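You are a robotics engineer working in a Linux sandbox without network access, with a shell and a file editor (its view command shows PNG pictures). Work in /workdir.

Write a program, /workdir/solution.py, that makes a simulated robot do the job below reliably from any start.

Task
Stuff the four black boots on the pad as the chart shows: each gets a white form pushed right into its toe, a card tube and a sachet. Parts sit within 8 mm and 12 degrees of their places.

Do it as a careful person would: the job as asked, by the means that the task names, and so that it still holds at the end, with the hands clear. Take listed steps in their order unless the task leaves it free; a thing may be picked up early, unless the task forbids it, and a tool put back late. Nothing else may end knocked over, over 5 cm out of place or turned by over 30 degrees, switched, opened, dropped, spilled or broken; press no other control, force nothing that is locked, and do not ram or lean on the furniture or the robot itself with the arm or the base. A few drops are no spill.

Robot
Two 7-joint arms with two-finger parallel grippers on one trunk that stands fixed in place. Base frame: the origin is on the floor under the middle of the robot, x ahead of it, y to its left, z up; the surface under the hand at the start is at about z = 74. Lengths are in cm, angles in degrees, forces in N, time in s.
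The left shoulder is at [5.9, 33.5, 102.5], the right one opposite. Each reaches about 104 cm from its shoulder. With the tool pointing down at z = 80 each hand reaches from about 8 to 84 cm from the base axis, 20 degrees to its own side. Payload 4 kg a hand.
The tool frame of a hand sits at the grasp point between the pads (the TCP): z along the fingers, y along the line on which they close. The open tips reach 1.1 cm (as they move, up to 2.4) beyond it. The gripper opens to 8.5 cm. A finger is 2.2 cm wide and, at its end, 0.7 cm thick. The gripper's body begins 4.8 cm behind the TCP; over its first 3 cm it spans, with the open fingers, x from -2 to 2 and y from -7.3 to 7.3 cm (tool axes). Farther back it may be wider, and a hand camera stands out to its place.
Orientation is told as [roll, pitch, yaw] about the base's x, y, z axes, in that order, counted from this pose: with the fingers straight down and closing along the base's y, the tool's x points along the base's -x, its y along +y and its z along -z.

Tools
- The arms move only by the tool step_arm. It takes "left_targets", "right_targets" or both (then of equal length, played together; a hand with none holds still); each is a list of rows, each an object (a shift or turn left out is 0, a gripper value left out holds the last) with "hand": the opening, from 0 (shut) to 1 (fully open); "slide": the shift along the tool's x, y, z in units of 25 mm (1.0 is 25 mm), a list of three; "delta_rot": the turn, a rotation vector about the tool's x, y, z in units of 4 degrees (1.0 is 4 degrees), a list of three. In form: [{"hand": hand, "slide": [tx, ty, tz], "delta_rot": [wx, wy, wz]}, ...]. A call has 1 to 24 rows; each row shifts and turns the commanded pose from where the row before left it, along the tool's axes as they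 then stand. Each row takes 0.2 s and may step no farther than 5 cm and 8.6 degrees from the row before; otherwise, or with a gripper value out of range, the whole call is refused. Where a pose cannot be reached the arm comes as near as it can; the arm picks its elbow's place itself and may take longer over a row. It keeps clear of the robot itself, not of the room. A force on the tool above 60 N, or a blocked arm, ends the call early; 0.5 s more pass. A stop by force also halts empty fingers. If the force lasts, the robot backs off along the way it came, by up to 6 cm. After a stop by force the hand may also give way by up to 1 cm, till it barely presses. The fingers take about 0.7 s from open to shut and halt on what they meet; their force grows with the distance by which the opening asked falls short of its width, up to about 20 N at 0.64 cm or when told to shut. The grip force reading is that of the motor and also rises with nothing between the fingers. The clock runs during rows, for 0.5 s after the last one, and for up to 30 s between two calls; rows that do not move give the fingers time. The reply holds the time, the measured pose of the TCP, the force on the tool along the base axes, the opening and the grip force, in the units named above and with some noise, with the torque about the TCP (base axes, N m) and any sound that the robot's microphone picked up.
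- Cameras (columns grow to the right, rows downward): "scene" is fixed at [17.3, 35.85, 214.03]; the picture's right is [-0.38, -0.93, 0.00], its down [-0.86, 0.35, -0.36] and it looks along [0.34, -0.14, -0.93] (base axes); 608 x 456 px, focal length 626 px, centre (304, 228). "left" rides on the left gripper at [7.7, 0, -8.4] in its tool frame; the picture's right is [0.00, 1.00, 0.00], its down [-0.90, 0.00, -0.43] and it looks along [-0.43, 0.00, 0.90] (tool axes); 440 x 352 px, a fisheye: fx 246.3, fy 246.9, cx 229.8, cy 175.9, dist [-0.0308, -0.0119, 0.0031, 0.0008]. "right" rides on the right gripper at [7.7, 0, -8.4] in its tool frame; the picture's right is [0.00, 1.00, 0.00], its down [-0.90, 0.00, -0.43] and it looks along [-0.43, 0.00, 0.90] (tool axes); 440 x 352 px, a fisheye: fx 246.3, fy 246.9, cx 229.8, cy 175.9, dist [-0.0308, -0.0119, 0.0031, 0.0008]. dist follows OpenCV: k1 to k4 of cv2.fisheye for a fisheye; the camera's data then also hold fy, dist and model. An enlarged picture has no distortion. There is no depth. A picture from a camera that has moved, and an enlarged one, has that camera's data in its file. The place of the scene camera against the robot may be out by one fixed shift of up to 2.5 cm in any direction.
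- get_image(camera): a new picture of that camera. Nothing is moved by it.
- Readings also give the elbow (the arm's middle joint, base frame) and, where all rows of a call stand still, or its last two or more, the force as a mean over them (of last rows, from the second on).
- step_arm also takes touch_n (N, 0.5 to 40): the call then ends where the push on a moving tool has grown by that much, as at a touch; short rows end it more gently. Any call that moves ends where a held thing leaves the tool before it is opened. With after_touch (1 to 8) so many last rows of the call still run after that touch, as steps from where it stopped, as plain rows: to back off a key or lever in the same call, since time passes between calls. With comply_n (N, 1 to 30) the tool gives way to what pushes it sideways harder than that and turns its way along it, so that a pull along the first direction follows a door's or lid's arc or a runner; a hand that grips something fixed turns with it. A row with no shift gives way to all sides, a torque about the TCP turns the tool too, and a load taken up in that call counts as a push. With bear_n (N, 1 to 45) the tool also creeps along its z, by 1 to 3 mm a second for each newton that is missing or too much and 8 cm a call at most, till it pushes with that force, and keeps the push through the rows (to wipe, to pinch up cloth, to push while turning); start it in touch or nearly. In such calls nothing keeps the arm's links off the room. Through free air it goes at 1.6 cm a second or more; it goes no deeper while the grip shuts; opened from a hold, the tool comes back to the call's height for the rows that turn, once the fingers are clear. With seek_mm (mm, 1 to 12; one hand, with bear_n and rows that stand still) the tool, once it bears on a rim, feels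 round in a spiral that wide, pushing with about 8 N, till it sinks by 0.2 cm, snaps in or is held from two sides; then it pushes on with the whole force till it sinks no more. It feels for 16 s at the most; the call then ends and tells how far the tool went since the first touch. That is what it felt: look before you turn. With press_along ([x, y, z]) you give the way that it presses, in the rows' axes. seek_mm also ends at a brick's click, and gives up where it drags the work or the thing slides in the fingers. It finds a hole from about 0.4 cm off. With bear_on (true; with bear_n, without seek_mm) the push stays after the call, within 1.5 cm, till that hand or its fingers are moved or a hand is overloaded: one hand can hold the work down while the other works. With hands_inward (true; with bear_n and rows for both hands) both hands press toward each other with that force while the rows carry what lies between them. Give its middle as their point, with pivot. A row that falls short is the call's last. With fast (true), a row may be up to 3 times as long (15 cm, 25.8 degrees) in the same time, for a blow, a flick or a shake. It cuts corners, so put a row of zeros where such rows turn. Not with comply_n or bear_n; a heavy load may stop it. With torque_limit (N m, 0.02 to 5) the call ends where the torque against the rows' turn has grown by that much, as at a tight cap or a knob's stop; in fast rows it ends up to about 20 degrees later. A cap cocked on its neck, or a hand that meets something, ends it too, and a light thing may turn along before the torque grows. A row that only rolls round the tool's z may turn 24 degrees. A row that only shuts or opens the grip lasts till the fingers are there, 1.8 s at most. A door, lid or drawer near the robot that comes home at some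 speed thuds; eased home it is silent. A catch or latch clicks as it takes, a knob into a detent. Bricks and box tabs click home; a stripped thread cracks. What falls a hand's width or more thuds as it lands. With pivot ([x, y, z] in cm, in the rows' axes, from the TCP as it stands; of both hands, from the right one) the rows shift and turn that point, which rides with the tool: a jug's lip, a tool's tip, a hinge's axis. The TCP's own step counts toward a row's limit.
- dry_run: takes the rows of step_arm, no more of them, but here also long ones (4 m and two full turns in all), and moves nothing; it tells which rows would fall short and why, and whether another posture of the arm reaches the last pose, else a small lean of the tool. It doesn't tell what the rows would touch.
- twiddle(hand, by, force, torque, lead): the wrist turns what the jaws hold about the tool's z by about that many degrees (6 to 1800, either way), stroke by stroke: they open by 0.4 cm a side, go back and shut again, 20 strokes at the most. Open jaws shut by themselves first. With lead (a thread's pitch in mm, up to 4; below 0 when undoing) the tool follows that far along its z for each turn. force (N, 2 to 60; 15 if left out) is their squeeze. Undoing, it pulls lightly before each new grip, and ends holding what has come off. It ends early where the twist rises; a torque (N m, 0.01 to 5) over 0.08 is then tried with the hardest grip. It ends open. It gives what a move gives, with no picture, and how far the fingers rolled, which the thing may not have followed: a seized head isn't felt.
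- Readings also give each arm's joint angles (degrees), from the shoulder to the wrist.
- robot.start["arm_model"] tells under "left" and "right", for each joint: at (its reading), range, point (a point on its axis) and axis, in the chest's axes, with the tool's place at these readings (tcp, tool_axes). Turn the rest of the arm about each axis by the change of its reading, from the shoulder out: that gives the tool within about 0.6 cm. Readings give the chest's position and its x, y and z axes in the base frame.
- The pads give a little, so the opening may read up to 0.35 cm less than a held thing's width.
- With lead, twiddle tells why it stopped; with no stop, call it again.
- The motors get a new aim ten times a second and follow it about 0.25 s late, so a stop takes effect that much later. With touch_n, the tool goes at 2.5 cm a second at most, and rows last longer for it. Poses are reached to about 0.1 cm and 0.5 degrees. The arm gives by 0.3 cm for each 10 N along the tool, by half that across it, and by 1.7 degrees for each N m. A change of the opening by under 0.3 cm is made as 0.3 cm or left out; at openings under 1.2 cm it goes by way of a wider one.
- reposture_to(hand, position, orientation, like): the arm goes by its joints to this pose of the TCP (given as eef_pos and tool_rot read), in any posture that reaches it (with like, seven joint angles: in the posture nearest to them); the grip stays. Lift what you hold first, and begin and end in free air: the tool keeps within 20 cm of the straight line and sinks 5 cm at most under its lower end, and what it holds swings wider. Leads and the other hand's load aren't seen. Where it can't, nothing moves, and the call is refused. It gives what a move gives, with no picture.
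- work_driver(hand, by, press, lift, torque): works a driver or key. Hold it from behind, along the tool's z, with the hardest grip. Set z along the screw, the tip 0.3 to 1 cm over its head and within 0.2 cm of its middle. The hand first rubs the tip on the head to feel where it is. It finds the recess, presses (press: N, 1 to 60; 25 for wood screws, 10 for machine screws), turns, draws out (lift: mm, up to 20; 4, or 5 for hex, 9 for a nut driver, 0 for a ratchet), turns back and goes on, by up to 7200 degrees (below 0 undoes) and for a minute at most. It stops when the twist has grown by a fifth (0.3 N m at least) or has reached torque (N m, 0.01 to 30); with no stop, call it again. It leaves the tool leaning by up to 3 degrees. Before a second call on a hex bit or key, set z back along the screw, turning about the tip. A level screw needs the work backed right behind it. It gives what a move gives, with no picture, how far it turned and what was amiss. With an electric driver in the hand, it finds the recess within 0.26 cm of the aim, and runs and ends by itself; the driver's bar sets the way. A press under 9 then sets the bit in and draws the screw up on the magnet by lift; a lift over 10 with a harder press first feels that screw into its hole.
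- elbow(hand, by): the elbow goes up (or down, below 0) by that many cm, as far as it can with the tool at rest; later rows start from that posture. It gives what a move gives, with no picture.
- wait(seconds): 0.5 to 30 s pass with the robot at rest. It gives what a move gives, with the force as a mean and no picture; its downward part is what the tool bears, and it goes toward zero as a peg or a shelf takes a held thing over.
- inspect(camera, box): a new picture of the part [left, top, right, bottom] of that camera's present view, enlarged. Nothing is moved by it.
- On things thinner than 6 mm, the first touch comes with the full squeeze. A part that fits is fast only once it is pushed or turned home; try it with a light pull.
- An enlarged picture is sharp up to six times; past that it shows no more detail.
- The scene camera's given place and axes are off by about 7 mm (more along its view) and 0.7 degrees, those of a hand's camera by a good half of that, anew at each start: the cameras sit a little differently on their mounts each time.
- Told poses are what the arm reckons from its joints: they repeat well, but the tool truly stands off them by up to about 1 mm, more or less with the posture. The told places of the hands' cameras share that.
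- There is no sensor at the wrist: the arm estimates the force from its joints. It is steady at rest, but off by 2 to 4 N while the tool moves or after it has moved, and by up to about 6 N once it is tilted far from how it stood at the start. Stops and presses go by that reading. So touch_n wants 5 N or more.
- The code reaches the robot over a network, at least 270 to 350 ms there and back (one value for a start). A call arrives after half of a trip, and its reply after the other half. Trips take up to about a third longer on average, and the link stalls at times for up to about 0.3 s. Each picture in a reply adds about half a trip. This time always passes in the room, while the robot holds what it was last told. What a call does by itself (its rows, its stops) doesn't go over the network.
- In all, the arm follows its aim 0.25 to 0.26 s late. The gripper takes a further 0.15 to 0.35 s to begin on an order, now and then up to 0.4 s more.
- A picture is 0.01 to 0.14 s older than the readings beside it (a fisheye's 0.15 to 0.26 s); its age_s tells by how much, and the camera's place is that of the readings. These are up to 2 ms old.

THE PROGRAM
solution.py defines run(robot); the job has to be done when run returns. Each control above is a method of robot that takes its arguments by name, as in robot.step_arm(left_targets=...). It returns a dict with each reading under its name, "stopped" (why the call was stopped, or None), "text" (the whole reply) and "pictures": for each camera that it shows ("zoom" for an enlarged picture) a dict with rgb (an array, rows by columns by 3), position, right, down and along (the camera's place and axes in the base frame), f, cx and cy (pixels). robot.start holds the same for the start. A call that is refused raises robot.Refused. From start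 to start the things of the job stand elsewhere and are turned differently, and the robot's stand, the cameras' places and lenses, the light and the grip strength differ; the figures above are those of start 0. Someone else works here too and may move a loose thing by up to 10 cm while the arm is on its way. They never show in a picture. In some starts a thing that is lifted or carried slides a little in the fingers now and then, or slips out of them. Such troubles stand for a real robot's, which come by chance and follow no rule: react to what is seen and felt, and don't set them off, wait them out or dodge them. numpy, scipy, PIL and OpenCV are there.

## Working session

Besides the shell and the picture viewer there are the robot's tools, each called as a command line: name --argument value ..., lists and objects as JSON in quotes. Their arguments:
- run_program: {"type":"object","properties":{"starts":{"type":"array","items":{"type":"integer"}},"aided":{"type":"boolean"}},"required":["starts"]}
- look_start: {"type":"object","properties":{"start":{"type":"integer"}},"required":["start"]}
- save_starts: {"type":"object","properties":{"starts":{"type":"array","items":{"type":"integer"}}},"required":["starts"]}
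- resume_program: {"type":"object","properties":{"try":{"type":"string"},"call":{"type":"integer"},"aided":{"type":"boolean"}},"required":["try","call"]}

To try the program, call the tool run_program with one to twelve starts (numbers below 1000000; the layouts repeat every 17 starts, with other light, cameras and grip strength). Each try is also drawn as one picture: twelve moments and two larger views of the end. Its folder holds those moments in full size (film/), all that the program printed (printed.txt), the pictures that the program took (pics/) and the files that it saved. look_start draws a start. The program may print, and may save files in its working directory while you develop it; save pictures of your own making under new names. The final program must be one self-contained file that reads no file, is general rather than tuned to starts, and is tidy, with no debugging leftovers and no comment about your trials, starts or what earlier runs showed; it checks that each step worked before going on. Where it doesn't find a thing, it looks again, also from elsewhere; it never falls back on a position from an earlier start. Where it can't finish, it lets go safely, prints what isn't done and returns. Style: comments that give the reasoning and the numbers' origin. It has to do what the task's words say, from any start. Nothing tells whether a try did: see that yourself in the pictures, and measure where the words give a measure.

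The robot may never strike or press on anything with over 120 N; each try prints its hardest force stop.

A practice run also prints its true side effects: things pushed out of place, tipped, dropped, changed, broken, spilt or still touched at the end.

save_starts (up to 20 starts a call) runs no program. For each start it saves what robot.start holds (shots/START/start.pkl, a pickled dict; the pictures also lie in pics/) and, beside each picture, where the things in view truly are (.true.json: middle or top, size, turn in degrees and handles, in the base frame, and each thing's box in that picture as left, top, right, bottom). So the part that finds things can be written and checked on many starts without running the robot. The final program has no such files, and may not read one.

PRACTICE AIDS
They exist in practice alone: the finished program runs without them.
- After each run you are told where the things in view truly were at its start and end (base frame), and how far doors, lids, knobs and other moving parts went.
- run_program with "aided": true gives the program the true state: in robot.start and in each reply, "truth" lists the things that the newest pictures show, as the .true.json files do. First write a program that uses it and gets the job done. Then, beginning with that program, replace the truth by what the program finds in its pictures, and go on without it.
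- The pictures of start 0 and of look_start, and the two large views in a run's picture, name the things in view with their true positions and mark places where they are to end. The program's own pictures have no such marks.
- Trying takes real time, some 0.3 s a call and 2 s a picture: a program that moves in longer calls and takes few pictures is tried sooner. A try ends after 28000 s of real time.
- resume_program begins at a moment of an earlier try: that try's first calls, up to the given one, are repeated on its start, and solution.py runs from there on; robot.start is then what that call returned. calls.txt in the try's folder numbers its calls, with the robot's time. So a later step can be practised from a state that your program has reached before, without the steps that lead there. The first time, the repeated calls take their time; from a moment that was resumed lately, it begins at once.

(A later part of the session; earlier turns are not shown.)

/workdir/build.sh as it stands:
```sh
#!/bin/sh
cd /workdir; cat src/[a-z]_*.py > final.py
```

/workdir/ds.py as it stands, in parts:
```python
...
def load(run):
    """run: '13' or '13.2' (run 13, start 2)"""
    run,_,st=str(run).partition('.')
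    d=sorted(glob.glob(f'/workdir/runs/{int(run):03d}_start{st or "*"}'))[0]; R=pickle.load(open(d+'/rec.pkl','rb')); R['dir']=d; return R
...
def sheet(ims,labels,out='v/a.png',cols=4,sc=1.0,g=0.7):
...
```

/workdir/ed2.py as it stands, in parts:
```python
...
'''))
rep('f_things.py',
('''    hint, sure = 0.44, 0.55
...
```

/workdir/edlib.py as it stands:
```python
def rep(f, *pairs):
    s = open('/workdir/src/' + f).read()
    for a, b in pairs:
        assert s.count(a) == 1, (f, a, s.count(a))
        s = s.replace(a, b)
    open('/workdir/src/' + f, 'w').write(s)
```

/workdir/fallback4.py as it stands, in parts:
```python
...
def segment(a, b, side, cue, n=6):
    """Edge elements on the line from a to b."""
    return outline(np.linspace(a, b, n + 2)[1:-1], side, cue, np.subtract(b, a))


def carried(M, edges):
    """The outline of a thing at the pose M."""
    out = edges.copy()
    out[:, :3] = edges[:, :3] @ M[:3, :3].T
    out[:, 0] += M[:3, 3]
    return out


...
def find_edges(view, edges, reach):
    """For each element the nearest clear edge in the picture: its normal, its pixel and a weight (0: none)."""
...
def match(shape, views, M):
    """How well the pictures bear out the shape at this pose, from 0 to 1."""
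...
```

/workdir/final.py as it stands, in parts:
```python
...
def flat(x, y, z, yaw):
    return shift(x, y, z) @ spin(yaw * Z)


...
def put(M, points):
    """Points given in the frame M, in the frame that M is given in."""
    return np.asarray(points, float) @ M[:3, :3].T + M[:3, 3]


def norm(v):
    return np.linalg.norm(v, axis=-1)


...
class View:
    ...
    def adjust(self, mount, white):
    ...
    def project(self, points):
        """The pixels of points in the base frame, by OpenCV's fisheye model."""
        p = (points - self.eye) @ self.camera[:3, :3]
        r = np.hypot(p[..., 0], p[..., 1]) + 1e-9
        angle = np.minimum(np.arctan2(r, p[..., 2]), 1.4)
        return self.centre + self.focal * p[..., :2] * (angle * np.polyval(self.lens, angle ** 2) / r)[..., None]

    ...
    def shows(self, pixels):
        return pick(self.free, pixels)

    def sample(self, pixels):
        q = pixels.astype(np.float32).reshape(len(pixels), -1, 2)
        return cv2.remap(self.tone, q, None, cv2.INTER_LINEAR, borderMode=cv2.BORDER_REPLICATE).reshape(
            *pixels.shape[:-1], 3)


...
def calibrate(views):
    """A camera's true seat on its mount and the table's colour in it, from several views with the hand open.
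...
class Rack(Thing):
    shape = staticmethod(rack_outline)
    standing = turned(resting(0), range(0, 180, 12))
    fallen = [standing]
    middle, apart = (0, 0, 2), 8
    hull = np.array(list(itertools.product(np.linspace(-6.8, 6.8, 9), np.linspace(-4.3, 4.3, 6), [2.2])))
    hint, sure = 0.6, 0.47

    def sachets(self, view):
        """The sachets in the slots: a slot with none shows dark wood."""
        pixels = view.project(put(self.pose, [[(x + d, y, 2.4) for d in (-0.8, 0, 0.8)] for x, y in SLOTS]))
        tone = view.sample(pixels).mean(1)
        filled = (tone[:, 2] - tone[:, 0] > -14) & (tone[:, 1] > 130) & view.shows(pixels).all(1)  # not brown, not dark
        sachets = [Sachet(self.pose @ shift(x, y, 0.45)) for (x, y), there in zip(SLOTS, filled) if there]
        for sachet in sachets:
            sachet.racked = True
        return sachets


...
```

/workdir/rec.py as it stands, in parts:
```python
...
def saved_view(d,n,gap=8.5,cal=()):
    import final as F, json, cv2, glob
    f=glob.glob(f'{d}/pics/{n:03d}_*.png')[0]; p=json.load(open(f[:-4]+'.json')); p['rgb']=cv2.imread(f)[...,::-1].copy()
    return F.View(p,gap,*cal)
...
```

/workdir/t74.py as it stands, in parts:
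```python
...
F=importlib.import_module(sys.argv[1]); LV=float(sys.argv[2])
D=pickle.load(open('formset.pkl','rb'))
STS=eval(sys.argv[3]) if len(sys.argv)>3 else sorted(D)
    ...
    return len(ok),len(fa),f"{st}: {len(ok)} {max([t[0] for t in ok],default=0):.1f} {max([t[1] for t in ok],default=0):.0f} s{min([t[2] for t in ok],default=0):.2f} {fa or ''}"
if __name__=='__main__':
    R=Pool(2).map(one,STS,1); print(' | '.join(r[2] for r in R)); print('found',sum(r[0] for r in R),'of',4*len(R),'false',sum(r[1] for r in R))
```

run_program --starts '[0,3,5,6,8,12,14,15]' --aided true

```text
start 0: the program ran to its end; ended at 2413 s after 1136 calls; force stops 0; side effects: none; picture: runs/066_start0/film.png
truly, at the start (base frame, cm): marked boot pad middle [62.2, 16.5, 74.2], turned -90.0 degrees; left black boot middle [62.1, 34.7, 84.2], turned 0.0 degrees; right black boot middle [62.1, 23.5, 84.2], turned 0.0 degrees; left black boot middle [62.1, 9.5, 84.2], turned 0.0 degrees; right black boot middle [62.1, -1.7, 84.2], turned 0.0 degrees; white shoe form middle [50.1, 48.1, 78.9], turned 3.0 degrees; card tube middle [60.7, -14.5, 82.0], turned 77.0 degrees; silica gel sachet middle [44.3, -16.7, 77.1], turned -89.0 degrees; white shoe form middle [50.6, 61.2, 78.9], turned -5.0 degrees; card tube middle [70.3, -31.4, 82.0], turned -39.0 degrees; silica gel sachet middle [44.4, -23.9, 77.1], turned -89.0 degrees; white shoe form middle [69.2, 47.6, 78.9], turned -1.0 degrees; card tube middle [71.9, -14.5, 82.0], turned 111.0 degrees; silica gel sachet middle [49.3, -16.6, 77.1], turned -89.0 degrees; white shoe form middle [79.7, 59.1, 78.9], turned 7.0 degrees; card tube middle [94.4, -15.7, 82.0], turned 95.0 degrees
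truly, at the end (base frame, cm): marked boot pad middle [62.2, 16.5, 74.2], turned -90.0 degrees; left black boot middle [62.1, 34.7, 84.2], turned 0.0 degrees; right black boot middle [62.1, 23.5, 84.2], turned 0.0 degrees; left black boot middle [62.2, 9.6, 84.2], turned -1.0 degrees; right black boot middle [62.1, -1.7, 84.2], turned 0.0 degrees; white shoe form middle [65.9, 34.8, 81.4], turned 0.0 degrees; card tube middle [53.9, 34.9, 85.7], turned 47.0 degrees; silica gel sachet middle [54.5, -1.9, 80.3], turned -179.0 degrees; white shoe form middle [66.0, 23.3, 81.4], turned 1.0 degrees; card tube middle [54.3, 10.0, 85.7], turned -16.0 degrees; silica gel sachet middle [44.4, -23.9, 77.1], turned -89.0 degrees; white shoe form middle [66.0, 9.7, 81.4], turned -3.0 degrees; card tube middle [54.0, 23.3, 85.7], turned 75.0 degrees; silica gel sachet middle [49.3, -16.6, 77.1], turned -89.0 degrees; white shoe form middle [65.9, -1.7, 81.4], turned 1.0 degrees; card tube middle [54.1, -1.8, 85.7], turned 81.0 degrees
[133] MOVED form 4.0 65 -12
[137] Trouble: the form is not where it was.
[240] MOVED tube 4.6 152 -5
[244] Trouble: the tube is not where it was.
[374] MOVED sachet 9.9 154 -24
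[378] Trouble: the rack is not where it was.
[522] Trouble: no rack was found.
[642] Trouble: no rack was found.
[762] Trouble: no rack was found.
[882] Trouble: no rack was found.
[1002] Trouble: no rack was found.
[1122] Trouble: no rack was found.
[1135] Not done: boot 3 from the left, from the sachet on; boot 2 from the left, from the sachet on; boot 1 from the left, from the sachet on.
cpu 228 calls 1136 t 2412.2

start 3: the program ran to its end; ended at 2444 s after 1185 calls; force stops 0; side effects: none; picture: runs/066_start3/film.png
truly, at the start (base frame, cm): marked boot pad middle [49.9, 15.7, 74.2], turned -88.0 degrees; left black boot middle [49.3, 33.8, 84.2], turned 2.0 degrees; right black boot middle [49.6, 22.7, 84.2], turned 2.0 degrees; left black boot middle [50.0, 8.6, 84.2], turned 2.0 degrees; right black boot middle [50.3, -2.5, 84.2], turned 2.0 degrees; white shoe form middle [42.0, 47.6, 78.9], turned 7.0 degrees; card tube middle [54.2, -16.6, 82.0], turned -111.0 degrees; silica gel sachet middle [39.4, -17.9, 77.1], turned -102.0 degrees; white shoe form middle [42.4, 62.3, 78.9], turned -1.0 degrees; card tube middle [63.4, -31.1, 82.0], turned -89.0 degrees; silica gel sachet middle [38.0, -25.0, 77.1], turned -102.0 degrees; white shoe form middle [65.0, 47.4, 78.9], turned -2.0 degrees; card tube middle [71.7, -10.7, 82.0], turned 166.0 degrees; silica gel sachet middle [44.3, -18.9, 77.1], turned -102.0 degrees; white shoe form middle [68.8, 60.9, 78.9], turned 4.0 degrees; card tube middle [73.7, -20.0, 82.0], turned 107.0 degrees
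truly, at the end (base frame, cm): marked boot pad middle [49.9, 15.7, 74.2], turned -88.0 degrees; left black boot middle [49.3, 33.8, 84.2], turned 2.0 degrees; right black boot middle [49.7, 22.7, 84.2], turned 2.0 degrees; left black boot middle [50.1, 8.7, 84.2], turned 2.0 degrees; right black boot middle [50.4, -2.3, 84.2], turned 0.0 degrees; white shoe form middle [54.3, -2.2, 81.4], turned 1.0 degrees; card tube middle [41.2, 33.6, 85.7], turned -139.0 degrees; silica gel sachet middle [42.9, -2.4, 80.3], turned -180.0 degrees; white shoe form middle [53.1, 34.0, 81.4], turned 2.0 degrees; card tube middle [42.6, -2.4, 85.7], turned -89.0 degrees; silica gel sachet middle [38.0, -25.0, 77.1], turned -102.0 degrees; white shoe form middle [53.6, 22.8, 81.4], turned 3.0 degrees; card tube middle [41.6, 22.4, 85.7], turned -162.0 degrees; silica gel sachet middle [44.3, -18.9, 77.1], turned -102.0 degrees; white shoe form middle [54.0, 8.8, 81.4], turned 1.0 degrees; card tube middle [42.2, 8.5, 85.7], turned 108.0 degrees
[133] MOVED form 7.4 330 11
[137] Trouble: the form is not where it was.
[219] MOVED tube 3.3 104 16
[222] Trouble: the tube is not where it was.
[367] MOVED sachet 6.1 178 11
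[371] Trouble: the rack is not where it was.
[515] Trouble: no rack was found.
[646] Trouble: no rack was found.
[777] Trouble: no rack was found.
[908] Trouble: no rack was found.
[1039] Trouble: no rack was found.
[1170] Trouble: no rack was found.
[1184] Not done: boot 3 from the left, from the sachet on; boot 2 from the left, from the sachet on; boot 1 from the left, from the sachet on.
cpu 220 calls 1185 t 2443.4

start 5: the program ran to its end; ended at 2276 s after 1124 calls; force stops 0; side effects: none; picture: runs/066_start5/film.png
truly, at the start (base frame, cm): marked boot pad middle [57.2, 11.8, 74.2], turned -92.0 degrees; left black boot middle [57.8, 30.0, 84.2], turned -2.0 degrees; right black boot middle [57.4, 18.8, 84.2], turned -2.0 degrees; left black boot middle [56.9, 4.8, 84.2], turned -2.0 degrees; right black boot middle [56.5, -6.3, 84.2], turned -2.0 degrees; white shoe form middle [46.9, 43.0, 78.9], turned 3.0 degrees; card tube middle [80.6, -16.3, 82.0], turned -4.0 degrees; silica gel sachet middle [50.1, -19.1, 77.1], turned -90.0 degrees; white shoe form middle [46.2, 57.1, 78.9], turned 3.0 degrees; card tube middle [61.9, -38.5, 82.0], turned 13.0 degrees; silica gel sachet middle [50.2, -26.3, 77.1], turned -90.0 degrees; white shoe form middle [66.2, 44.3, 78.9], turned 0.0 degrees; card tube middle [82.4, -28.1, 82.0], turned -163.0 degrees; silica gel sachet middle [55.1, -19.0, 77.1], turned -90.0 degrees; white shoe form middle [67.5, 55.0, 78.9], turned -3.0 degrees; card tube middle [64.0, -23.1, 82.0], turned -104.0 degrees
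truly, at the end (base frame, cm): marked boot pad middle [57.3, 11.9, 74.2], turned -92.0 degrees; left black boot middle [57.8, 30.1, 84.2], turned -2.0 degrees; right black boot middle [57.5, 18.9, 84.2], turned -2.0 degrees; left black boot middle [56.9, 4.8, 84.2], turned -2.0 degrees; right black boot middle [56.6, -6.1, 84.2], turned -4.0 degrees; white shoe form middle [60.5, -6.5, 81.4], turned -2.0 degrees; card tube middle [49.4, 19.2, 85.7], turned 9.0 degrees; silica gel sachet middle [49.0, -5.5, 80.3], turned -3.0 degrees; card tube middle [49.1, 5.3, 85.7], turned 11.0 degrees; silica gel sachet middle [50.2, -26.3, 77.1], turned -90.0 degrees; card tube middle [48.6, -5.6, 85.7], turned 162.0 degrees; silica gel sachet middle [55.1, -19.0, 77.1], turned -90.0 degrees; white shoe form middle [60.8, 4.8, 81.4], turned -2.0 degrees; card tube middle [50.0, 30.6, 85.7], turned -108.0 degrees; silica gel sachet middle [55.2, -26.2, 77.1], turned -90.0 degrees; link plate middle [45.2, 71.6, 77.2], turned 0.0 degrees
[131] MOVED form 3.5 207 20
[219] MOVED tube 8.1 103 2
[223] Trouble: the tube is not where it was.
[344] MOVED sachet 7.4 182 -18
[348] Trouble: the rack is not where it was.
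[485] Trouble: no rack was found.
[610] Trouble: no rack was found.
[735] Trouble: no rack was found.
[860] Trouble: no rack was found.
[985] Trouble: no rack was found.
[1110] Trouble: no rack was found.
[1123] Not done: boot 3 from the left, from the sachet on; boot 2 from the left, from the sachet on; boot 1 from the left, from the sachet on.
cpu 176 calls 1124 t 2275.4

start 6: the program ran to its end; ended at 2712 s after 1339 calls; force stops 0; side effects: none; picture: runs/066_start6/film.png
truly, at the start (base frame, cm): marked boot pad middle [53.6, 16.8, 74.2], turned -89.0 degrees; left black boot middle [53.1, 34.9, 84.2], turned 1.0 degrees; right black boot middle [53.4, 23.8, 84.2], turned 1.0 degrees; left black boot middle [53.7, 9.7, 84.2], turned 1.0 degrees; right black boot middle [54.0, -1.4, 84.2], turned 1.0 degrees; white shoe form middle [40.1, 48.2, 78.9], turned 3.0 degrees; card tube middle [55.3, -17.4, 82.0], turned 152.0 degrees; silica gel sachet middle [37.0, -14.5, 77.1], turned -99.0 degrees; white shoe form middle [41.2, 59.7, 78.9], turned -2.0 degrees; card tube middle [47.7, -31.9, 82.0], turned -139.0 degrees; silica gel sachet middle [35.8, -21.6, 77.1], turned -99.0 degrees; white shoe form middle [62.3, 48.9, 78.9], turned 3.0 degrees; card tube middle [67.2, -13.8, 82.0], turned 19.0 degrees; silica gel sachet middle [41.9, -15.3, 77.1], turned -99.0 degrees; white shoe form middle [66.8, 59.1, 78.9], turned 10.0 degrees; card tube middle [66.0, -29.5, 82.0], turned -71.0 degrees
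truly, at the end (base frame, cm): marked boot pad middle [53.7, 16.8, 74.2], turned -88.0 degrees; left black boot middle [53.1, 34.9, 84.2], turned 1.0 degrees; right black boot middle [53.4, 23.8, 84.2], turned 2.0 degrees; left black boot middle [53.8, 9.9, 84.2], turned 1.0 degrees; right black boot middle [53.9, -1.4, 84.2], turned 1.0 degrees; card tube middle [44.8, 34.9, 85.7], turned 122.0 degrees; card tube middle [45.7, 10.0, 85.7], turned -108.0 degrees; silica gel sachet middle [35.8, -21.6, 77.1], turned -99.0 degrees; card tube middle [45.4, 23.5, 85.7], turned -9.0 degrees; white shoe form middle [57.8, -1.3, 81.4], turned 2.0 degrees; card tube middle [45.9, -1.6, 85.7], turned -70.0 degrees; link plate middle [40.2, 76.6, 77.2], turned 0.0 degrees; left sole middle [52.5, -60.9, 76.7], turned 0.0 degrees; size plug middle [47.7, 76.8, 76.3], turned -90.0 degrees; link pin middle [39.5, 81.7, 77.4], turned -90.0 degrees; thumb screw middle [47.7, 86.0, 77.4], turned -90.0 degrees
[132] MOVED form 7.6 149 -20
[136] Trouble: the form is not where it was.
[239] MOVED tube 3.8 257 6
[242] Trouble: the tube is not where it was.
[366] MOVED sachet 4.2 146 -25
[370] Trouble: the rack is not where it was.
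[512] Trouble: no rack was found.
[629] Trouble: no rack was found.
[746] Trouble: no rack was found.
[864] Trouble: no rack was found.
[981] Trouble: no rack was found.
[1099] Trouble: no rack was found.
[1216] Trouble: no rack was found.
[1333] Trouble: no rack was found.
[1338] Not done: boot 4 from the left, from the sachet on; boot 3 from the left, from the sachet on; boot 2 from the left, from the sachet on; boot 1 from the left, from the sachet on.
cpu 259 calls 1339 t 2711.4

start 8: the program ran to its end; ended at 1938 s after 930 calls; force stops 0; side effects: none; picture: runs/066_start8/film.png
truly, at the start (base frame, cm): marked boot pad middle [57.2, 21.5, 74.2], turned -90.0 degrees; left black boot middle [57.1, 39.7, 84.2], turned 0.0 degrees; right black boot middle [57.1, 28.5, 84.2], turned 0.0 degrees; left black boot middle [57.1, 14.5, 84.2], turned 0.0 degrees; right black boot middle [57.1, 3.3, 84.2], turned 0.0 degrees; white shoe form middle [45.7, 51.8, 78.9], turned -1.0 degrees; card tube middle [60.9, -11.5, 82.0], turned -163.0 degrees; silica gel sachet middle [42.1, -15.9, 77.1], turned -85.0 degrees; white shoe form middle [45.5, 63.5, 78.9], turned -16.0 degrees; card tube middle [60.2, -24.5, 82.0], turned -81.0 degrees; silica gel sachet middle [42.7, -23.1, 77.1], turned -85.0 degrees; white shoe form middle [67.6, 53.9, 78.9], turned 2.0 degrees; card tube middle [85.5, -3.2, 82.0], turned -133.0 degrees; silica gel sachet middle [47.1, -15.5, 77.1], turned -85.0 degrees; white shoe form middle [64.0, 64.3, 78.9], turned -4.0 degrees; card tube middle [78.4, -19.4, 82.0], turned -69.0 degrees
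truly, at the end (base frame, cm): marked boot pad middle [57.2, 21.5, 74.2], turned -90.0 degrees; left black boot middle [57.2, 39.8, 84.2], turned -1.0 degrees; right black boot middle [57.1, 28.5, 84.2], turned 0.0 degrees; left black boot middle [57.1, 14.5, 84.2], turned 0.0 degrees; right black boot middle [57.1, 3.3, 84.2], turned 0.0 degrees; white shoe form middle [61.2, 39.5, 81.4], turned 0.0 degrees; card tube middle [49.1, 40.1, 85.7], turned 165.0 degrees; silica gel sachet middle [49.5, 3.1, 80.3], turned -180.0 degrees; white shoe form middle [61.1, 28.5, 81.4], turned 1.0 degrees; card tube middle [49.1, 28.4, 85.7], turned -95.0 degrees; silica gel sachet middle [42.7, -23.1, 77.1], turned -85.0 degrees; white shoe form middle [61.0, 14.4, 81.4], turned 0.0 degrees; card tube middle [49.1, 3.1, 85.7], turned 167.0 degrees; white shoe form middle [61.1, 3.3, 81.4], turned 2.0 degrees; card tube middle [49.2, 14.4, 85.7], turned -39.0 degrees; silica gel sachet middle [47.7, -22.7, 77.1], turned -85.0 degrees
[71] MOVED form 7.3 318 -7
[75] Trouble: the form is not where it was.
[219] MOVED tube 3.9 182 14
[222] Trouble: the tube is not where it was.
[398] MOVED sachet 8.6 76 23
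[402] Trouble: the rack is not where it was.
[546] Trouble: no rack was found.
[669] Trouble: no rack was found.
[791] Trouble: no rack was found.
[911] Trouble: no rack was found.
[929] Not done: boot 2 from the left, from the sachet on; boot 1 from the left, from the sachet on.
cpu 256 calls 930 t 1936.8

start 12: the program ran to its end; ended at 2539 s after 1223 calls; force stops 0; side effects: none; picture: runs/066_start12/film.png
truly, at the start (base frame, cm): marked boot pad middle [46.1, 12.3, 74.2], turned -90.0 degrees; left black boot middle [46.0, 30.5, 84.2], turned 0.0 degrees; right black boot middle [46.0, 19.3, 84.2], turned 0.0 degrees; left black boot middle [46.0, 5.3, 84.2], turned 0.0 degrees; right black boot middle [46.1, -5.9, 84.2], turned 0.0 degrees; white shoe form middle [37.4, 42.6, 78.9], turned 1.0 degrees; card tube middle [58.8, -21.5, 82.0], turned -115.0 degrees; silica gel sachet middle [35.0, -19.7, 77.1], turned -99.0 degrees; white shoe form middle [35.8, 54.9, 78.9], turned -16.0 degrees; card tube middle [48.9, -27.8, 82.0], turned -29.0 degrees; silica gel sachet middle [33.8, -26.8, 77.1], turned -99.0 degrees; white shoe form middle [55.4, 43.0, 78.9], turned 3.0 degrees; card tube middle [74.2, -15.1, 82.0], turned 80.0 degrees; silica gel sachet middle [39.9, -20.5, 77.1], turned -99.0 degrees; white shoe form middle [60.1, 55.6, 78.9], turned -8.0 degrees; card tube middle [55.2, -37.5, 82.0], turned -30.0 degrees
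truly, at the end (base frame, cm): marked boot pad middle [46.2, 12.3, 74.2], turned -90.0 degrees; left black boot middle [46.0, 30.5, 84.2], turned 0.0 degrees; right black boot middle [46.0, 19.2, 84.2], turned 1.0 degrees; left black boot middle [46.1, 5.3, 84.2], turned 0.0 degrees; right black boot middle [46.1, -5.6, 84.2], turned -2.0 degrees; white shoe form middle [50.1, -5.9, 81.4], turned 0.0 degrees; card tube middle [38.1, 5.1, 85.7], turned -75.0 degrees; silica gel sachet middle [35.0, -19.7, 77.1], turned -99.0 degrees; white shoe form middle [50.1, 30.4, 81.4], turned -1.0 degrees; card tube middle [37.9, 30.7, 85.7], turned -29.0 degrees; silica gel sachet middle [33.8, -26.8, 77.1], turned -99.0 degrees; white shoe form middle [49.9, 19.2, 81.4], turned 2.0 degrees; card tube middle [66.2, 3.4, 76.7], turned -161.0 degrees; silica gel sachet middle [39.9, -20.5, 77.1], turned -99.0 degrees; white shoe form middle [50.0, 5.3, 81.4], turned -1.0 degrees; card tube middle [38.3, 18.8, 85.7], turned -29.0 degrees
[73] MOVED form 8.9 93 -16
[80] Trouble: the form is not between the fingers.
[232] MOVED tube 7.5 43 8
[236] Trouble: the tube is not where it was.
[271] Trouble: the tube slipped out.
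[302] Trouble: the tube slipped out.
[401] Trouble: no arm gets at the tube.
[405] Trouble: no arm gets at the tube.
[414] MOVED sachet 5.6 122 8
[418] Trouble: the rack is not where it was.
[572] Trouble: no rack was found.
[701] Trouble: no rack was found.
[830] Trouble: no rack was found.
[959] Trouble: no rack was found.
[1088] Trouble: no rack was found.
[1217] Trouble: no rack was found.
[1222] Not done: boot 4 from the left, from the tube on; boot 3 from the left, from the sachet on; boot 2 from the left, from the sachet on; boot 1 from the left, from the sachet on.
cpu 263 calls 1223 t 2538.7

start 14: the program ran to its end; ended at 2142 s after 1054 calls; force stops 0; side effects: none; picture: runs/066_start14/film.png
truly, at the start (base frame, cm): marked boot pad middle [48.7, 27.0, 74.2], turned -90.0 degrees; left black boot middle [48.6, 45.2, 84.2], turned 0.0 degrees; right black boot middle [48.6, 34.1, 84.2], turned 0.0 degrees; left black boot middle [48.7, 20.0, 84.2], turned 0.0 degrees; right black boot middle [48.7, 8.9, 84.2], turned 0.0 degrees; white shoe form middle [35.7, 57.8, 78.9], turned 0.0 degrees; card tube middle [51.5, -6.6, 82.0], turned -69.0 degrees; silica gel sachet middle [34.6, -4.1, 77.1], turned -95.0 degrees; white shoe form middle [35.9, 72.5, 78.9], turned 1.0 degrees; card tube middle [48.0, -21.8, 82.0], turned -1.0 degrees; silica gel sachet middle [34.0, -11.3, 77.1], turned -95.0 degrees; white shoe form middle [56.3, 58.3, 78.9], turned -4.0 degrees; card tube middle [78.4, 1.9, 82.0], turned 159.0 degrees; silica gel sachet middle [39.6, -4.5, 77.1], turned -95.0 degrees; white shoe form middle [62.2, 70.7, 78.9], turned 9.0 degrees; card tube middle [65.3, -4.3, 82.0], turned -170.0 degrees
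truly, at the end (base frame, cm): marked boot pad middle [48.8, 27.0, 74.2], turned -90.0 degrees; left black boot middle [48.6, 45.3, 84.2], turned 0.0 degrees; right black boot middle [48.7, 34.1, 84.2], turned 0.0 degrees; left black boot middle [48.7, 20.0, 84.2], turned 0.0 degrees; right black boot middle [48.7, 8.9, 84.2], turned 0.0 degrees; card tube middle [40.8, 45.3, 85.7], turned -70.0 degrees; silica gel sachet middle [41.2, 9.0, 80.3], turned -179.0 degrees; card tube middle [40.8, 20.1, 85.7], turned 25.0 degrees; silica gel sachet middle [34.0, -11.3, 77.1], turned -95.0 degrees; white shoe form middle [52.6, 19.9, 81.4], turned 0.0 degrees; card tube middle [40.8, 8.9, 85.7], turned 86.0 degrees; white shoe form middle [52.6, 8.9, 81.4], turned 0.0 degrees; card tube middle [40.9, 33.8, 85.7], turned -155.0 degrees; silica gel sachet middle [39.0, -11.7, 77.1], turned -95.0 degrees; left sole middle [47.5, -50.9, 76.7], turned 0.0 degrees
[70] MOVED form 6.9 94 6
[74] Trouble: the form is not where it was.
[260] MOVED tube 3.6 132 13
[263] Trouble: the tube is not where it was.
[324] Trouble: the tube slipped out.
[426] MOVED sachet 9.2 355 5
[430] Trouble: the rack is not where it was.
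[599] Trouble: no rack was found.
[745] Trouble: no rack was found.
[891] Trouble: no rack was found.
[1035] Trouble: no rack was found.
[1053] Not done: boot 2 from the left, from the sachet on; boot 1 from the left, from the sachet on.
cpu 265 calls 1054 t 2141.2

start 15: the program ran to its end; ended at 3050 s after 1469 calls; force stops 0; side effects: none; picture: runs/066_start15/film.png
truly, at the start (base frame, cm): marked boot pad middle [51.0, 22.4, 74.2], turned -89.0 degrees; left black boot middle [50.7, 40.5, 84.2], turned 1.0 degrees; right black boot middle [50.9, 29.4, 84.2], turned 1.0 degrees; left black boot middle [51.0, 15.3, 84.2], turned 1.0 degrees; right black boot middle [51.2, 4.2, 84.2], turned 1.0 degrees; white shoe form middle [43.1, 52.8, 78.9], turned 1.0 degrees; card tube middle [58.7, -12.1, 82.0], turned -122.0 degrees; silica gel sachet middle [34.2, -7.9, 77.1], turned -92.0 degrees; white shoe form middle [40.4, 62.8, 78.9], turned 1.0 degrees; card tube middle [47.8, -24.2, 82.0], turned 28.0 degrees; silica gel sachet middle [34.0, -15.1, 77.1], turned -92.0 degrees; white shoe form middle [68.0, 53.3, 78.9], turned 2.0 degrees; card tube middle [71.8, -4.6, 82.0], turned -73.0 degrees; silica gel sachet middle [39.2, -8.0, 77.1], turned -92.0 degrees; white shoe form middle [61.2, 65.5, 78.9], turned -26.0 degrees; card tube middle [65.9, -28.6, 82.0], turned 87.0 degrees
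truly, at the end (base frame, cm): marked boot pad middle [51.1, 22.4, 74.2], turned -89.0 degrees; left black boot middle [50.8, 40.5, 84.2], turned 1.0 degrees; right black boot middle [50.9, 29.4, 84.2], turned 1.0 degrees; left black boot middle [51.1, 15.3, 84.2], turned 1.0 degrees; right black boot middle [51.2, 4.2, 84.2], turned 1.0 degrees; white shoe form middle [54.8, 29.4, 81.4], turned 1.0 degrees; card tube middle [42.8, 29.1, 85.7], turned -104.0 degrees; silica gel sachet middle [34.2, -7.9, 77.1], turned -92.0 degrees; white shoe form middle [54.6, 40.7, 81.4], turned 0.0 degrees; card tube middle [43.2, 15.3, 85.7], turned 88.0 degrees; silica gel sachet middle [34.0, -15.1, 77.1], turned -92.0 degrees; white shoe form middle [54.9, 15.6, 81.4], turned 0.0 degrees; card tube middle [42.8, 40.7, 85.7], turned -88.0 degrees; silica gel sachet middle [39.2, -8.0, 77.1], turned -92.0 degrees; white shoe form middle [55.2, 4.3, 81.4], turned 2.0 degrees; card tube middle [43.2, 4.0, 85.7], turned 88.0 degrees
[133] MOVED form 4.3 214 21
[137] Trouble: the form is not where it was.
[252] MOVED tube 8.5 64 0
[255] Trouble: the tube is not where it was.
[376] MOVED sachet 6.3 285 -17
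[380] Trouble: the rack is not where it was.
[523] Trouble: no rack was found.
[656] Trouble: no rack was found.
[789] Trouble: no rack was found.
[924] Trouble: no rack was found.
[1059] Trouble: no rack was found.
[1194] Trouble: no rack was found.
[1325] Trouble: no rack was found.
[1458] Trouble: no rack was found.
[1468] Not done: boot 4 from the left, from the sachet on; boot 3 from the left, from the sachet on; boot 2 from the left, from the sachet on; boot 1 from the left, from the sachet on.
cpu 340 calls 1469 t 3049.5
```

```bash
cd /workdir && cp fallback4.py solution.py; cat lg.sh; ./lg.sh 066_start12 225 412 | cut -c1-200
```

```text
#!/bin/bash
# lg.sh RUNDIR from to
awk -v a=$2 -v b=$3 '{n=substr($1,2)+0} n>=a && n<=b' runs/$1/log.txt | grep -v "\] boot 0\.\|tube_in\|refit boot\|would_reach\|\] tongue\|has_sachet\|reposture\|heard: thud\|\] hold" | sed 's/np.float64//g; s/  */ /g; s/\[ /[/g' | cut -c1-${4:-230}
[236] refit tube 0.11 [64.36 -16.33 82. ] -22.4 err [5.56 5.17] yaw -115.0 tilt 0
[236] PRINT Trouble: the tube is not where it was.
[256] recover.rummage said: ['right hand out of reach, approached as far as the arm can: row 1']
[258] refit tube 0.82 [74.19 -15.09 82. ] 0.0 err [-0.01 0.01] yaw 80.0 tilt 0
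[258] refit tube 0.79 [58.81 -21.42 82. ] 0.0 err [0.01 0.08] yaw -115.0 tilt 0
[258] refit tube 0.72 [48.99 -27.67 82. ] 0.0 err [0.09 0.13] yaw -29.0 tilt 0
[258] refit tube 0.13 [51.06 -10.73 76.76] 0.0 err [-7.74 10.77] yaw -115.0 tilt 0
[258] refit tube 0.17 [53.76 -24.23 76.76] 36.0 err [-5.04 -2.73] yaw -115.0 tilt 0
[258] rummage [64.36 -16.33 82. ] tube[74.2 -15.1 82. ]0.82[0. 0. 1.] tube[58.8 -21.4 82. ]0.79[0. 0. 1.] tube[49. -27.7 82. ]0.72[0. 0. 1.]
[265] refit tube 0.87 [74.22 -15.14 82. ] 0.0 err [0.02 -0.04] yaw 80.0 tilt 0
[265] refit tube 0.87 [74.22 -15.14 82. ] 0.0 err [0.02 -0.04] yaw 80.0 tilt 0
[269] took tube right gap 5.43 tilt 30
[271] tube_step.bring_tube stopped: stopped in row 13 (right hand): the held thing left the tool; the commanded pose is now th
[271] PRINT Trouble: the tube slipped out.
[289] refit tube 0.79 [58.85 -21.39 82. ] 0.0 err [0.05 0.11] yaw -115.0 tilt 0
[289] refit tube 0.16 [66.61 1.97 82. ] 0.0 err [0.41 -1.43] yaw -161.0 tilt 90
[289] refit tube 0.69 [66.29 3.39 76.76] 109.5 err [0.09 -0.01] yaw -161.0 tilt 90
[289] refit tube 0.33 [64.81 7.37 76.76] 108.0 err [-1.39 3.97] yaw -161.0 tilt 90
[289] refit tube 0.37 [67.51 -0.73 76.76] 108.0 err [1.31 -4.13] yaw -161.0 tilt 90
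[289] refit tube 0.13 [61.21 3.77 76.76] 60.0 err [-4.99 0.37] yaw -161.0 tilt 90
[289] rummage [66.41 -7.23 97.81] tube[58.8 -21.4 82. ]0.79[0. 0. 1.] tube[66.3 3.4 76.8]0.69[-1. 0. 0.]
[296] refit tube 0.86 [58.83 -21.44 82. ] 0.0 err [0.03 0.06] yaw -115.0 tilt 0
[296] refit tube 0.86 [58.83 -21.44 82. ] 0.0 err [0.03 0.06] yaw -115.0 tilt 0
[300] took tube right gap 5.49 tilt 40
[302] tube_step.bring_tube stopped: stopped in row 12 (right hand): the held thing left the tool; the commanded pose is now th
[302] PRINT Trouble: the tube slipped out.
[321] refit tube 0.78 [48.96 -27.72 82. ] 0.0 err [0.06 0.08] yaw -29.0 tilt 0
[321] refit tube 0.10 [58.04 -18.1 82. ] 0.0 err [-3.66 5.3 ] yaw -149.0 tilt 90
[321] refit tube 0.68 [61.68 -23.39 76.76] 121.2 err [-0.02 0.01] yaw -149.0 tilt 90
[321] refit tube 0.70 [66.22 3.41 76.76] 109.6 err [0.02 0.01] yaw -161.0 tilt 90
[321] refit tube 0.18 [38.24 -25.3 76.76] 84.0 err [-10.66 2.5 ] yaw -29.0 tilt 0
[321] refit tube 0.31 [63.44 -27.1 76.76] 120.0 err [1.74 -3.7 ] yaw -149.0 tilt 90
[321] refit tube 0.40 [67.94 -1. 76.76] 108.0 err [1.74 -4.4 ] yaw -161.0 tilt 90
[321] refit tube 0.31 [59.84 -19.9 76.76] 120.0 err [-1.86 3.5 ] yaw -149.0 tilt 90
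[321] rummage [54.24 -12.9 97.81] tube[49. -27.7 82. ]0.78[0. 0. 1.] tube[66.2 3.4 76.8]0.70[-1. 0. 0.] tube[61.7 -23.4 76.8]0.68[-1. 0. 0.]
[334] refit tube 0.76 [48.91 -27.81 82. ] -30.0 err [0.01 -0.01] yaw -29.0 tilt 0
[334] refit tube 0.76 [48.91 -27.81 82. ] -30.0 err [0.01 -0.01] yaw -29.0 tilt 0
[338] took tube left gap 5.49 tilt 20
[360] refit tube 0.83 [55.24 -37.46 82. ] 0.0 err [0.04 0.04] yaw -30.0 tilt 0
[360] refit tube 0.83 [55.24 -37.46 82. ] 0.0 err [0.04 0.04] yaw -30.0 tilt 0
[364] took tube right gap 5.52 tilt 10
[383] refit tube 0.62 [61.78 -23.42 76.76] 31.0 err [0.08 -0.02] yaw -149.0 tilt 90
[383] refit tube 0.61 [61.78 -23.42 76.76] 31.0 err [0.08 -0.02] yaw -149.0 tilt 90
[387] took tube right gap 5.52 tilt 42
[401] PRINT Trouble: no arm gets at the tube.
[405] PRINT Trouble: no arm gets at the tube.
```

View /workdir/runs/066_start12/film.png

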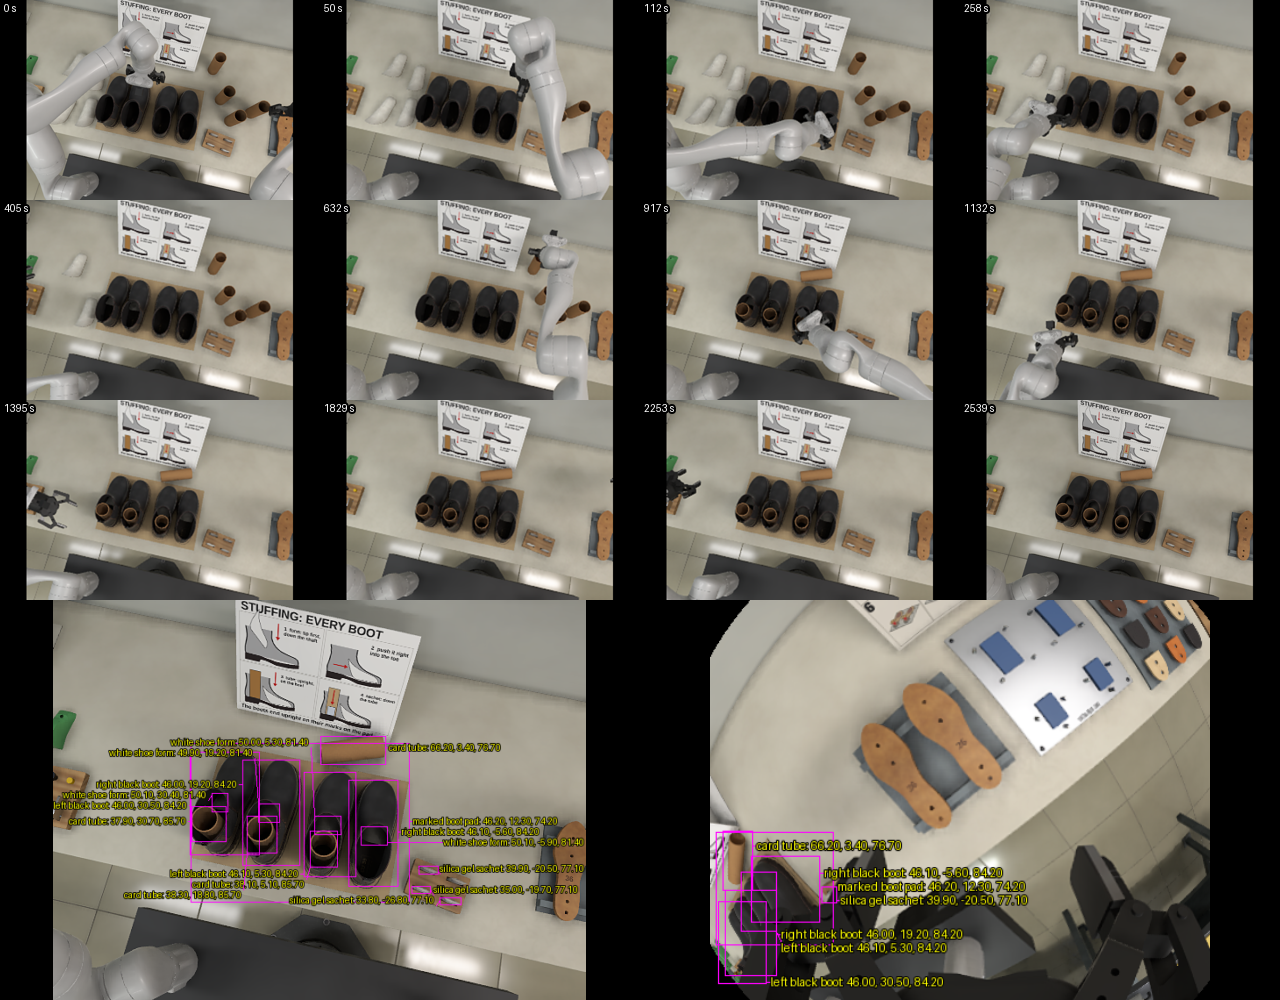

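```bash
cd /workdir && cat > t75.py <<'E'
import pickle,numpy as np,rec,json,cv2,ds,glob
from final import *
D=pickle.load(open('formset.pkl','rb')); ims=[];lab=[];done=set()
for st in sorted(D):
    if st%17 in done: continue
    done.add(st%17); e=D[st]
    T=json.load(open(f'shots/{st%17}/pics/000_scene.true.json')); T=T if isinstance(T,list) else T['things']
    B=[t for t in T if 'black boot' in t['name']]; c=np.mean([b['centre'] for b in B],0); x,y,_=np.subtract(B[0]['centre'],B[3]['centre'])
    pad=flat(c[0],c[1],0,np.degrees(np.arctan2(-x,y)))
    ns=sorted(int(f.split('/')[-1][:3]) for f in glob.glob(e['d']+'/pics/*_left.png'))[1:13]
    V=[rec.saved_view(e['d'],n,8.5,e['cal']) for n in ns]
    # the plane that leans back by 30 deg from x=22
    s,y=np.meshgrid(np.arange(36,-6,-0.2),np.arange(28,-28,-0.2),indexing='ij')
    P=put(pad,np.stack([22+np.maximum(s,0)*0.5+np.minimum(s,0),y,74+np.maximum(s,0)*0.866],-1))
    def q(v): 
        return v.shows(v.project(P[::10,::10])).mean()
    V.sort(key=lambda v:-q(v)); 
    a=V[0]; b=max(V[1:5],key=lambda v:norm(v.eye-a.eye))
    im=[np.clip((v.sample(v.project(P)).mean(-1)-60)*1.5,0,255).astype(np.uint8) for v in (a,b)]
    im=np.stack([im[0],im[1],im[1]],-1); im[180,:]=(0,255,0); im[:,[40,240]]=(0,255,0); im[30,:]=(0,255,0)
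    ims.append(im); lab.append(str(st%17))
ds.sheet(ims,lab,cols=5,sc=1,g=1)
E
python t75.py
```

```text
(no output)
```

View /workdir/v/a.png

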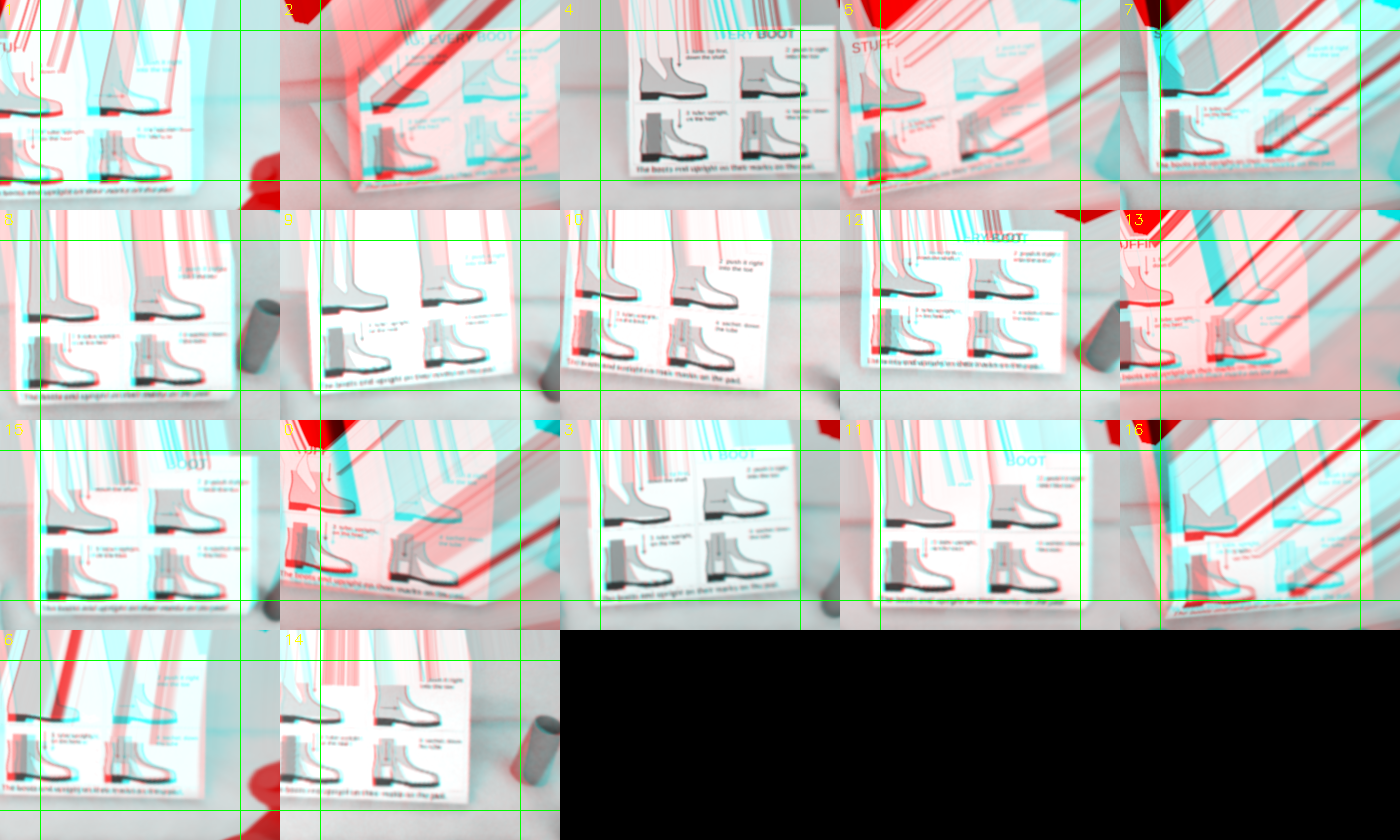

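```bash
cd /workdir && python - <<'E'
from edlib import rep
rep('f_things.py',("np.linspace(-4.3, 4.3, 6), [2.2])))","np.linspace(-4.3, 4.3, 6), (0, 2.2))))"))
E
./build.sh; cat > t76.py <<'E'
import pickle,numpy as np,rec,json,cv2,ds,glob,sys
from final import *
from multiprocessing import Pool
D=pickle.load(open('formset.pkl','rb'))
def pad_of(st):
    T=json.load(open(f'shots/{st%17}/pics/000_scene.true.json')); T=T if isinstance(T,list) else T['things']
    B=[t for t in T if 'black boot' in t['name']]; c=np.mean([b['centre'] for b in B],0); x,y,_=np.subtract(B[0]['centre'],B[3]['centre'])
    return flat(c[0],c[1],0,np.degrees(np.arctan2(-x,y)))
def views(st):
    e=D[st]; V=[rec.saved_view(e['d'],n,8.5,e['cal']) for n in e['ns']]
    ns=sorted(int(f.split('/')[-1][:3]) for f in glob.glob(e['d']+'/pics/*_right.png'))[1:7]
    R=[rec.saved_view(e['d'],n) for n in ns]; cal=calibrate(R)
    for v in R: v.adjust(*cal)
    return V,R
if __name__=='__main__':
    V,R=views(int(sys.argv[1])); ds.sheet([v.rgb for v in V+R],[str(i) for i in range(14)],cols=4,sc=0.8,g=1.2)
E
python t76.py 12
```

```text
(no output)
```

View /workdir/v/a.png

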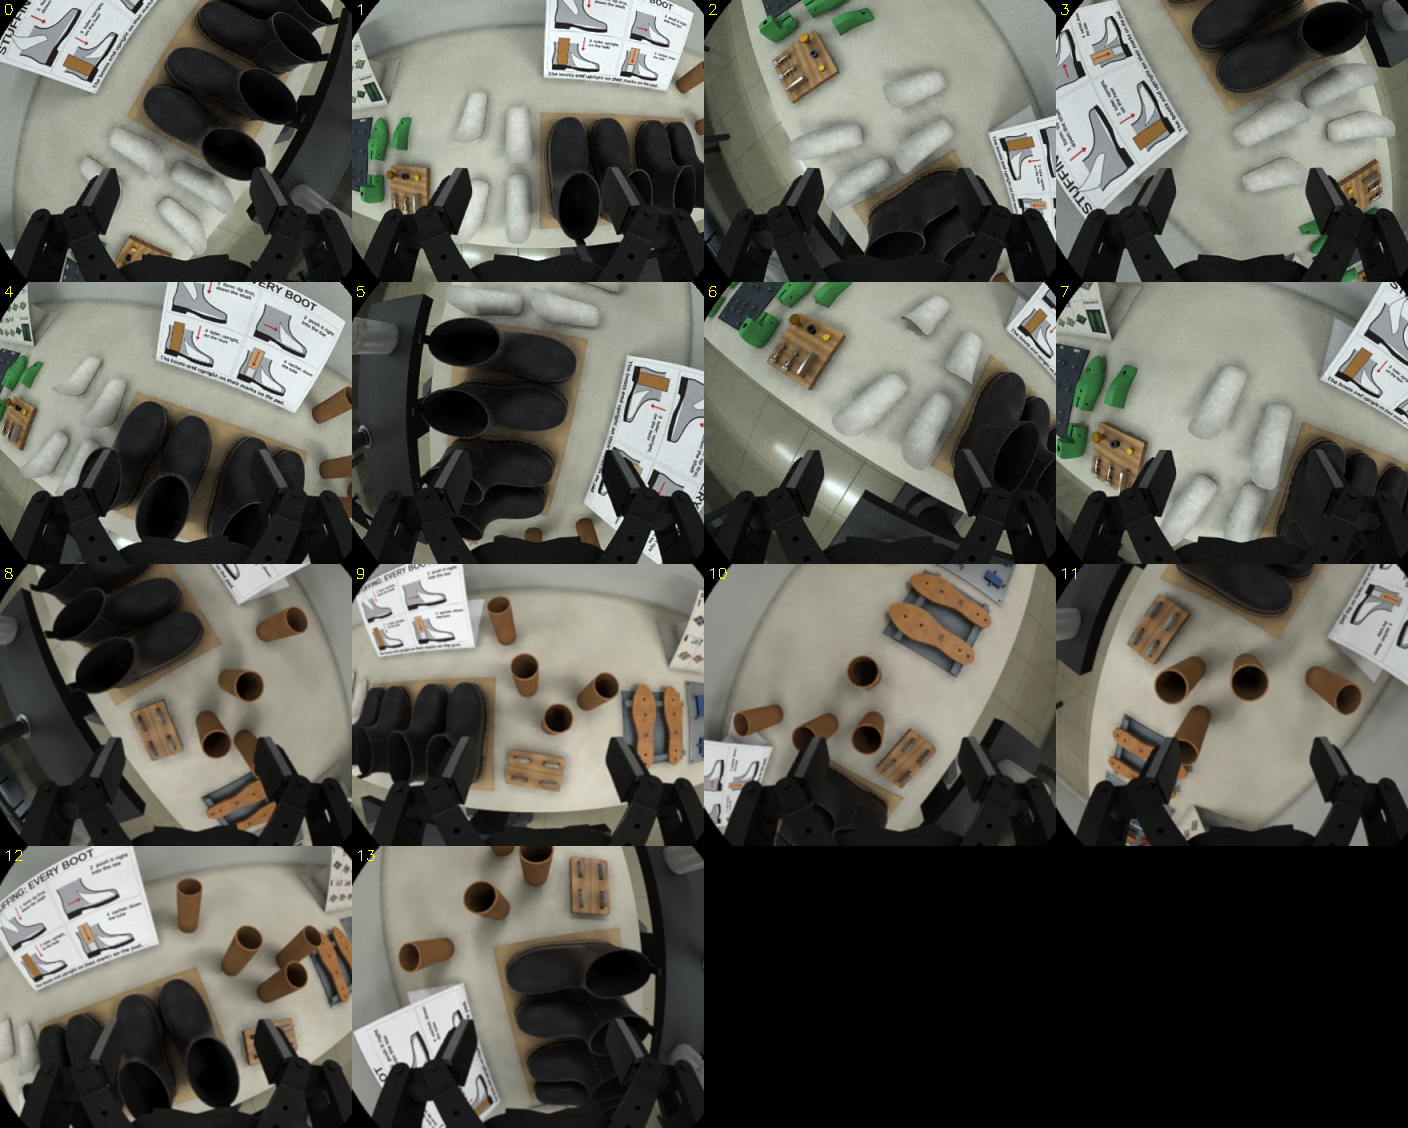

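```bash
cd /workdir && cat > t77.py <<'E'
from t76 import *
np.set_printoptions(suppress=True,precision=2)
V,R=views(12); A=V+R
def tri(obs):
    def res(p): return np.concatenate([A[i].project(p)-(np.array([u-352*(i%4),v-282*(i//4)])/0.8) for i,u,v in obs])
    r=least_squares(res,np.array([70,10,80.])); return r.x,abs(r.fun).max()
pad=pad_of(12)
for n,o in dict(BL=[(1,543,77),(4,156,360),(9,363,657),(12,37,991),(0,97,93)],BR=[(1,668,91),(4,295,410),(9,474,647),(12,158,943)],TR=[(4,346,321),(9,478,566),(12,137,846)]).items():
    p,e=tri(o); print(n,put(inv(pad),p),e)
def shape(W,L,lean,z0):
    P=lambda y,s:np.array([s*sin(lean),y,74+z0+s*cos(lean)]); u=np.array([sin(lean),0,cos(lean)])
    return np.vstack([segment(P(-W/2,0),P(W/2,0),0.4*u,LIGHTER,20),segment(P(-W/2,L),P(W/2,L),-0.4*u,LIGHTER,20)]+[segment(P(k*W/2,0),P(k*W/2,L),-0.4*k*Y,LIGHTER,14) for k in (-1,1)])
x=np.array([25,3,0,42,29.7,30,0.2])
for reach in (8,6,4,3,2,2):
    E=lambda x:carried(pad@flat(x[0],x[1],0,x[2]),shape(*x[3:]))
    seen=[(v,*find_edges(v,E(x),reach)) for v in A]
    x=least_squares(lambda x:np.concatenate([w*dot(v.project(E(x)[:,0])-p,a) for v,a,p,w in seen]),x,loss='cauchy',f_scale=reach/5).x; print(x)
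print(match(lambda e:shape(*x[3:]),A,pad@flat(x[0],x[1],0,x[2])))
E
python t77.py
```

```text
BL [24.39 23.04 77.96] 12.813752787987397
BR [ 24.75 -18.07  75.4 ] 2.8077232439772217
TR [ 42.29 -20.49  95.12] 12.468657331838898
[25.59  2.79 -1.87 42.13 29.99 30.05  0.39]
[25.58  2.78 -1.91 42.12 30.03 30.12  0.4 ]
[25.58  2.78 -1.91 42.12 30.03 30.12  0.41]
[25.58  2.78 -1.92 42.12 30.03 30.12  0.41]
[25.58  2.78 -1.93 42.12 30.03 30.11  0.41]
[25.58  2.78 -1.92 42.12 30.03 30.11  0.41]
0.9461155563856141
```

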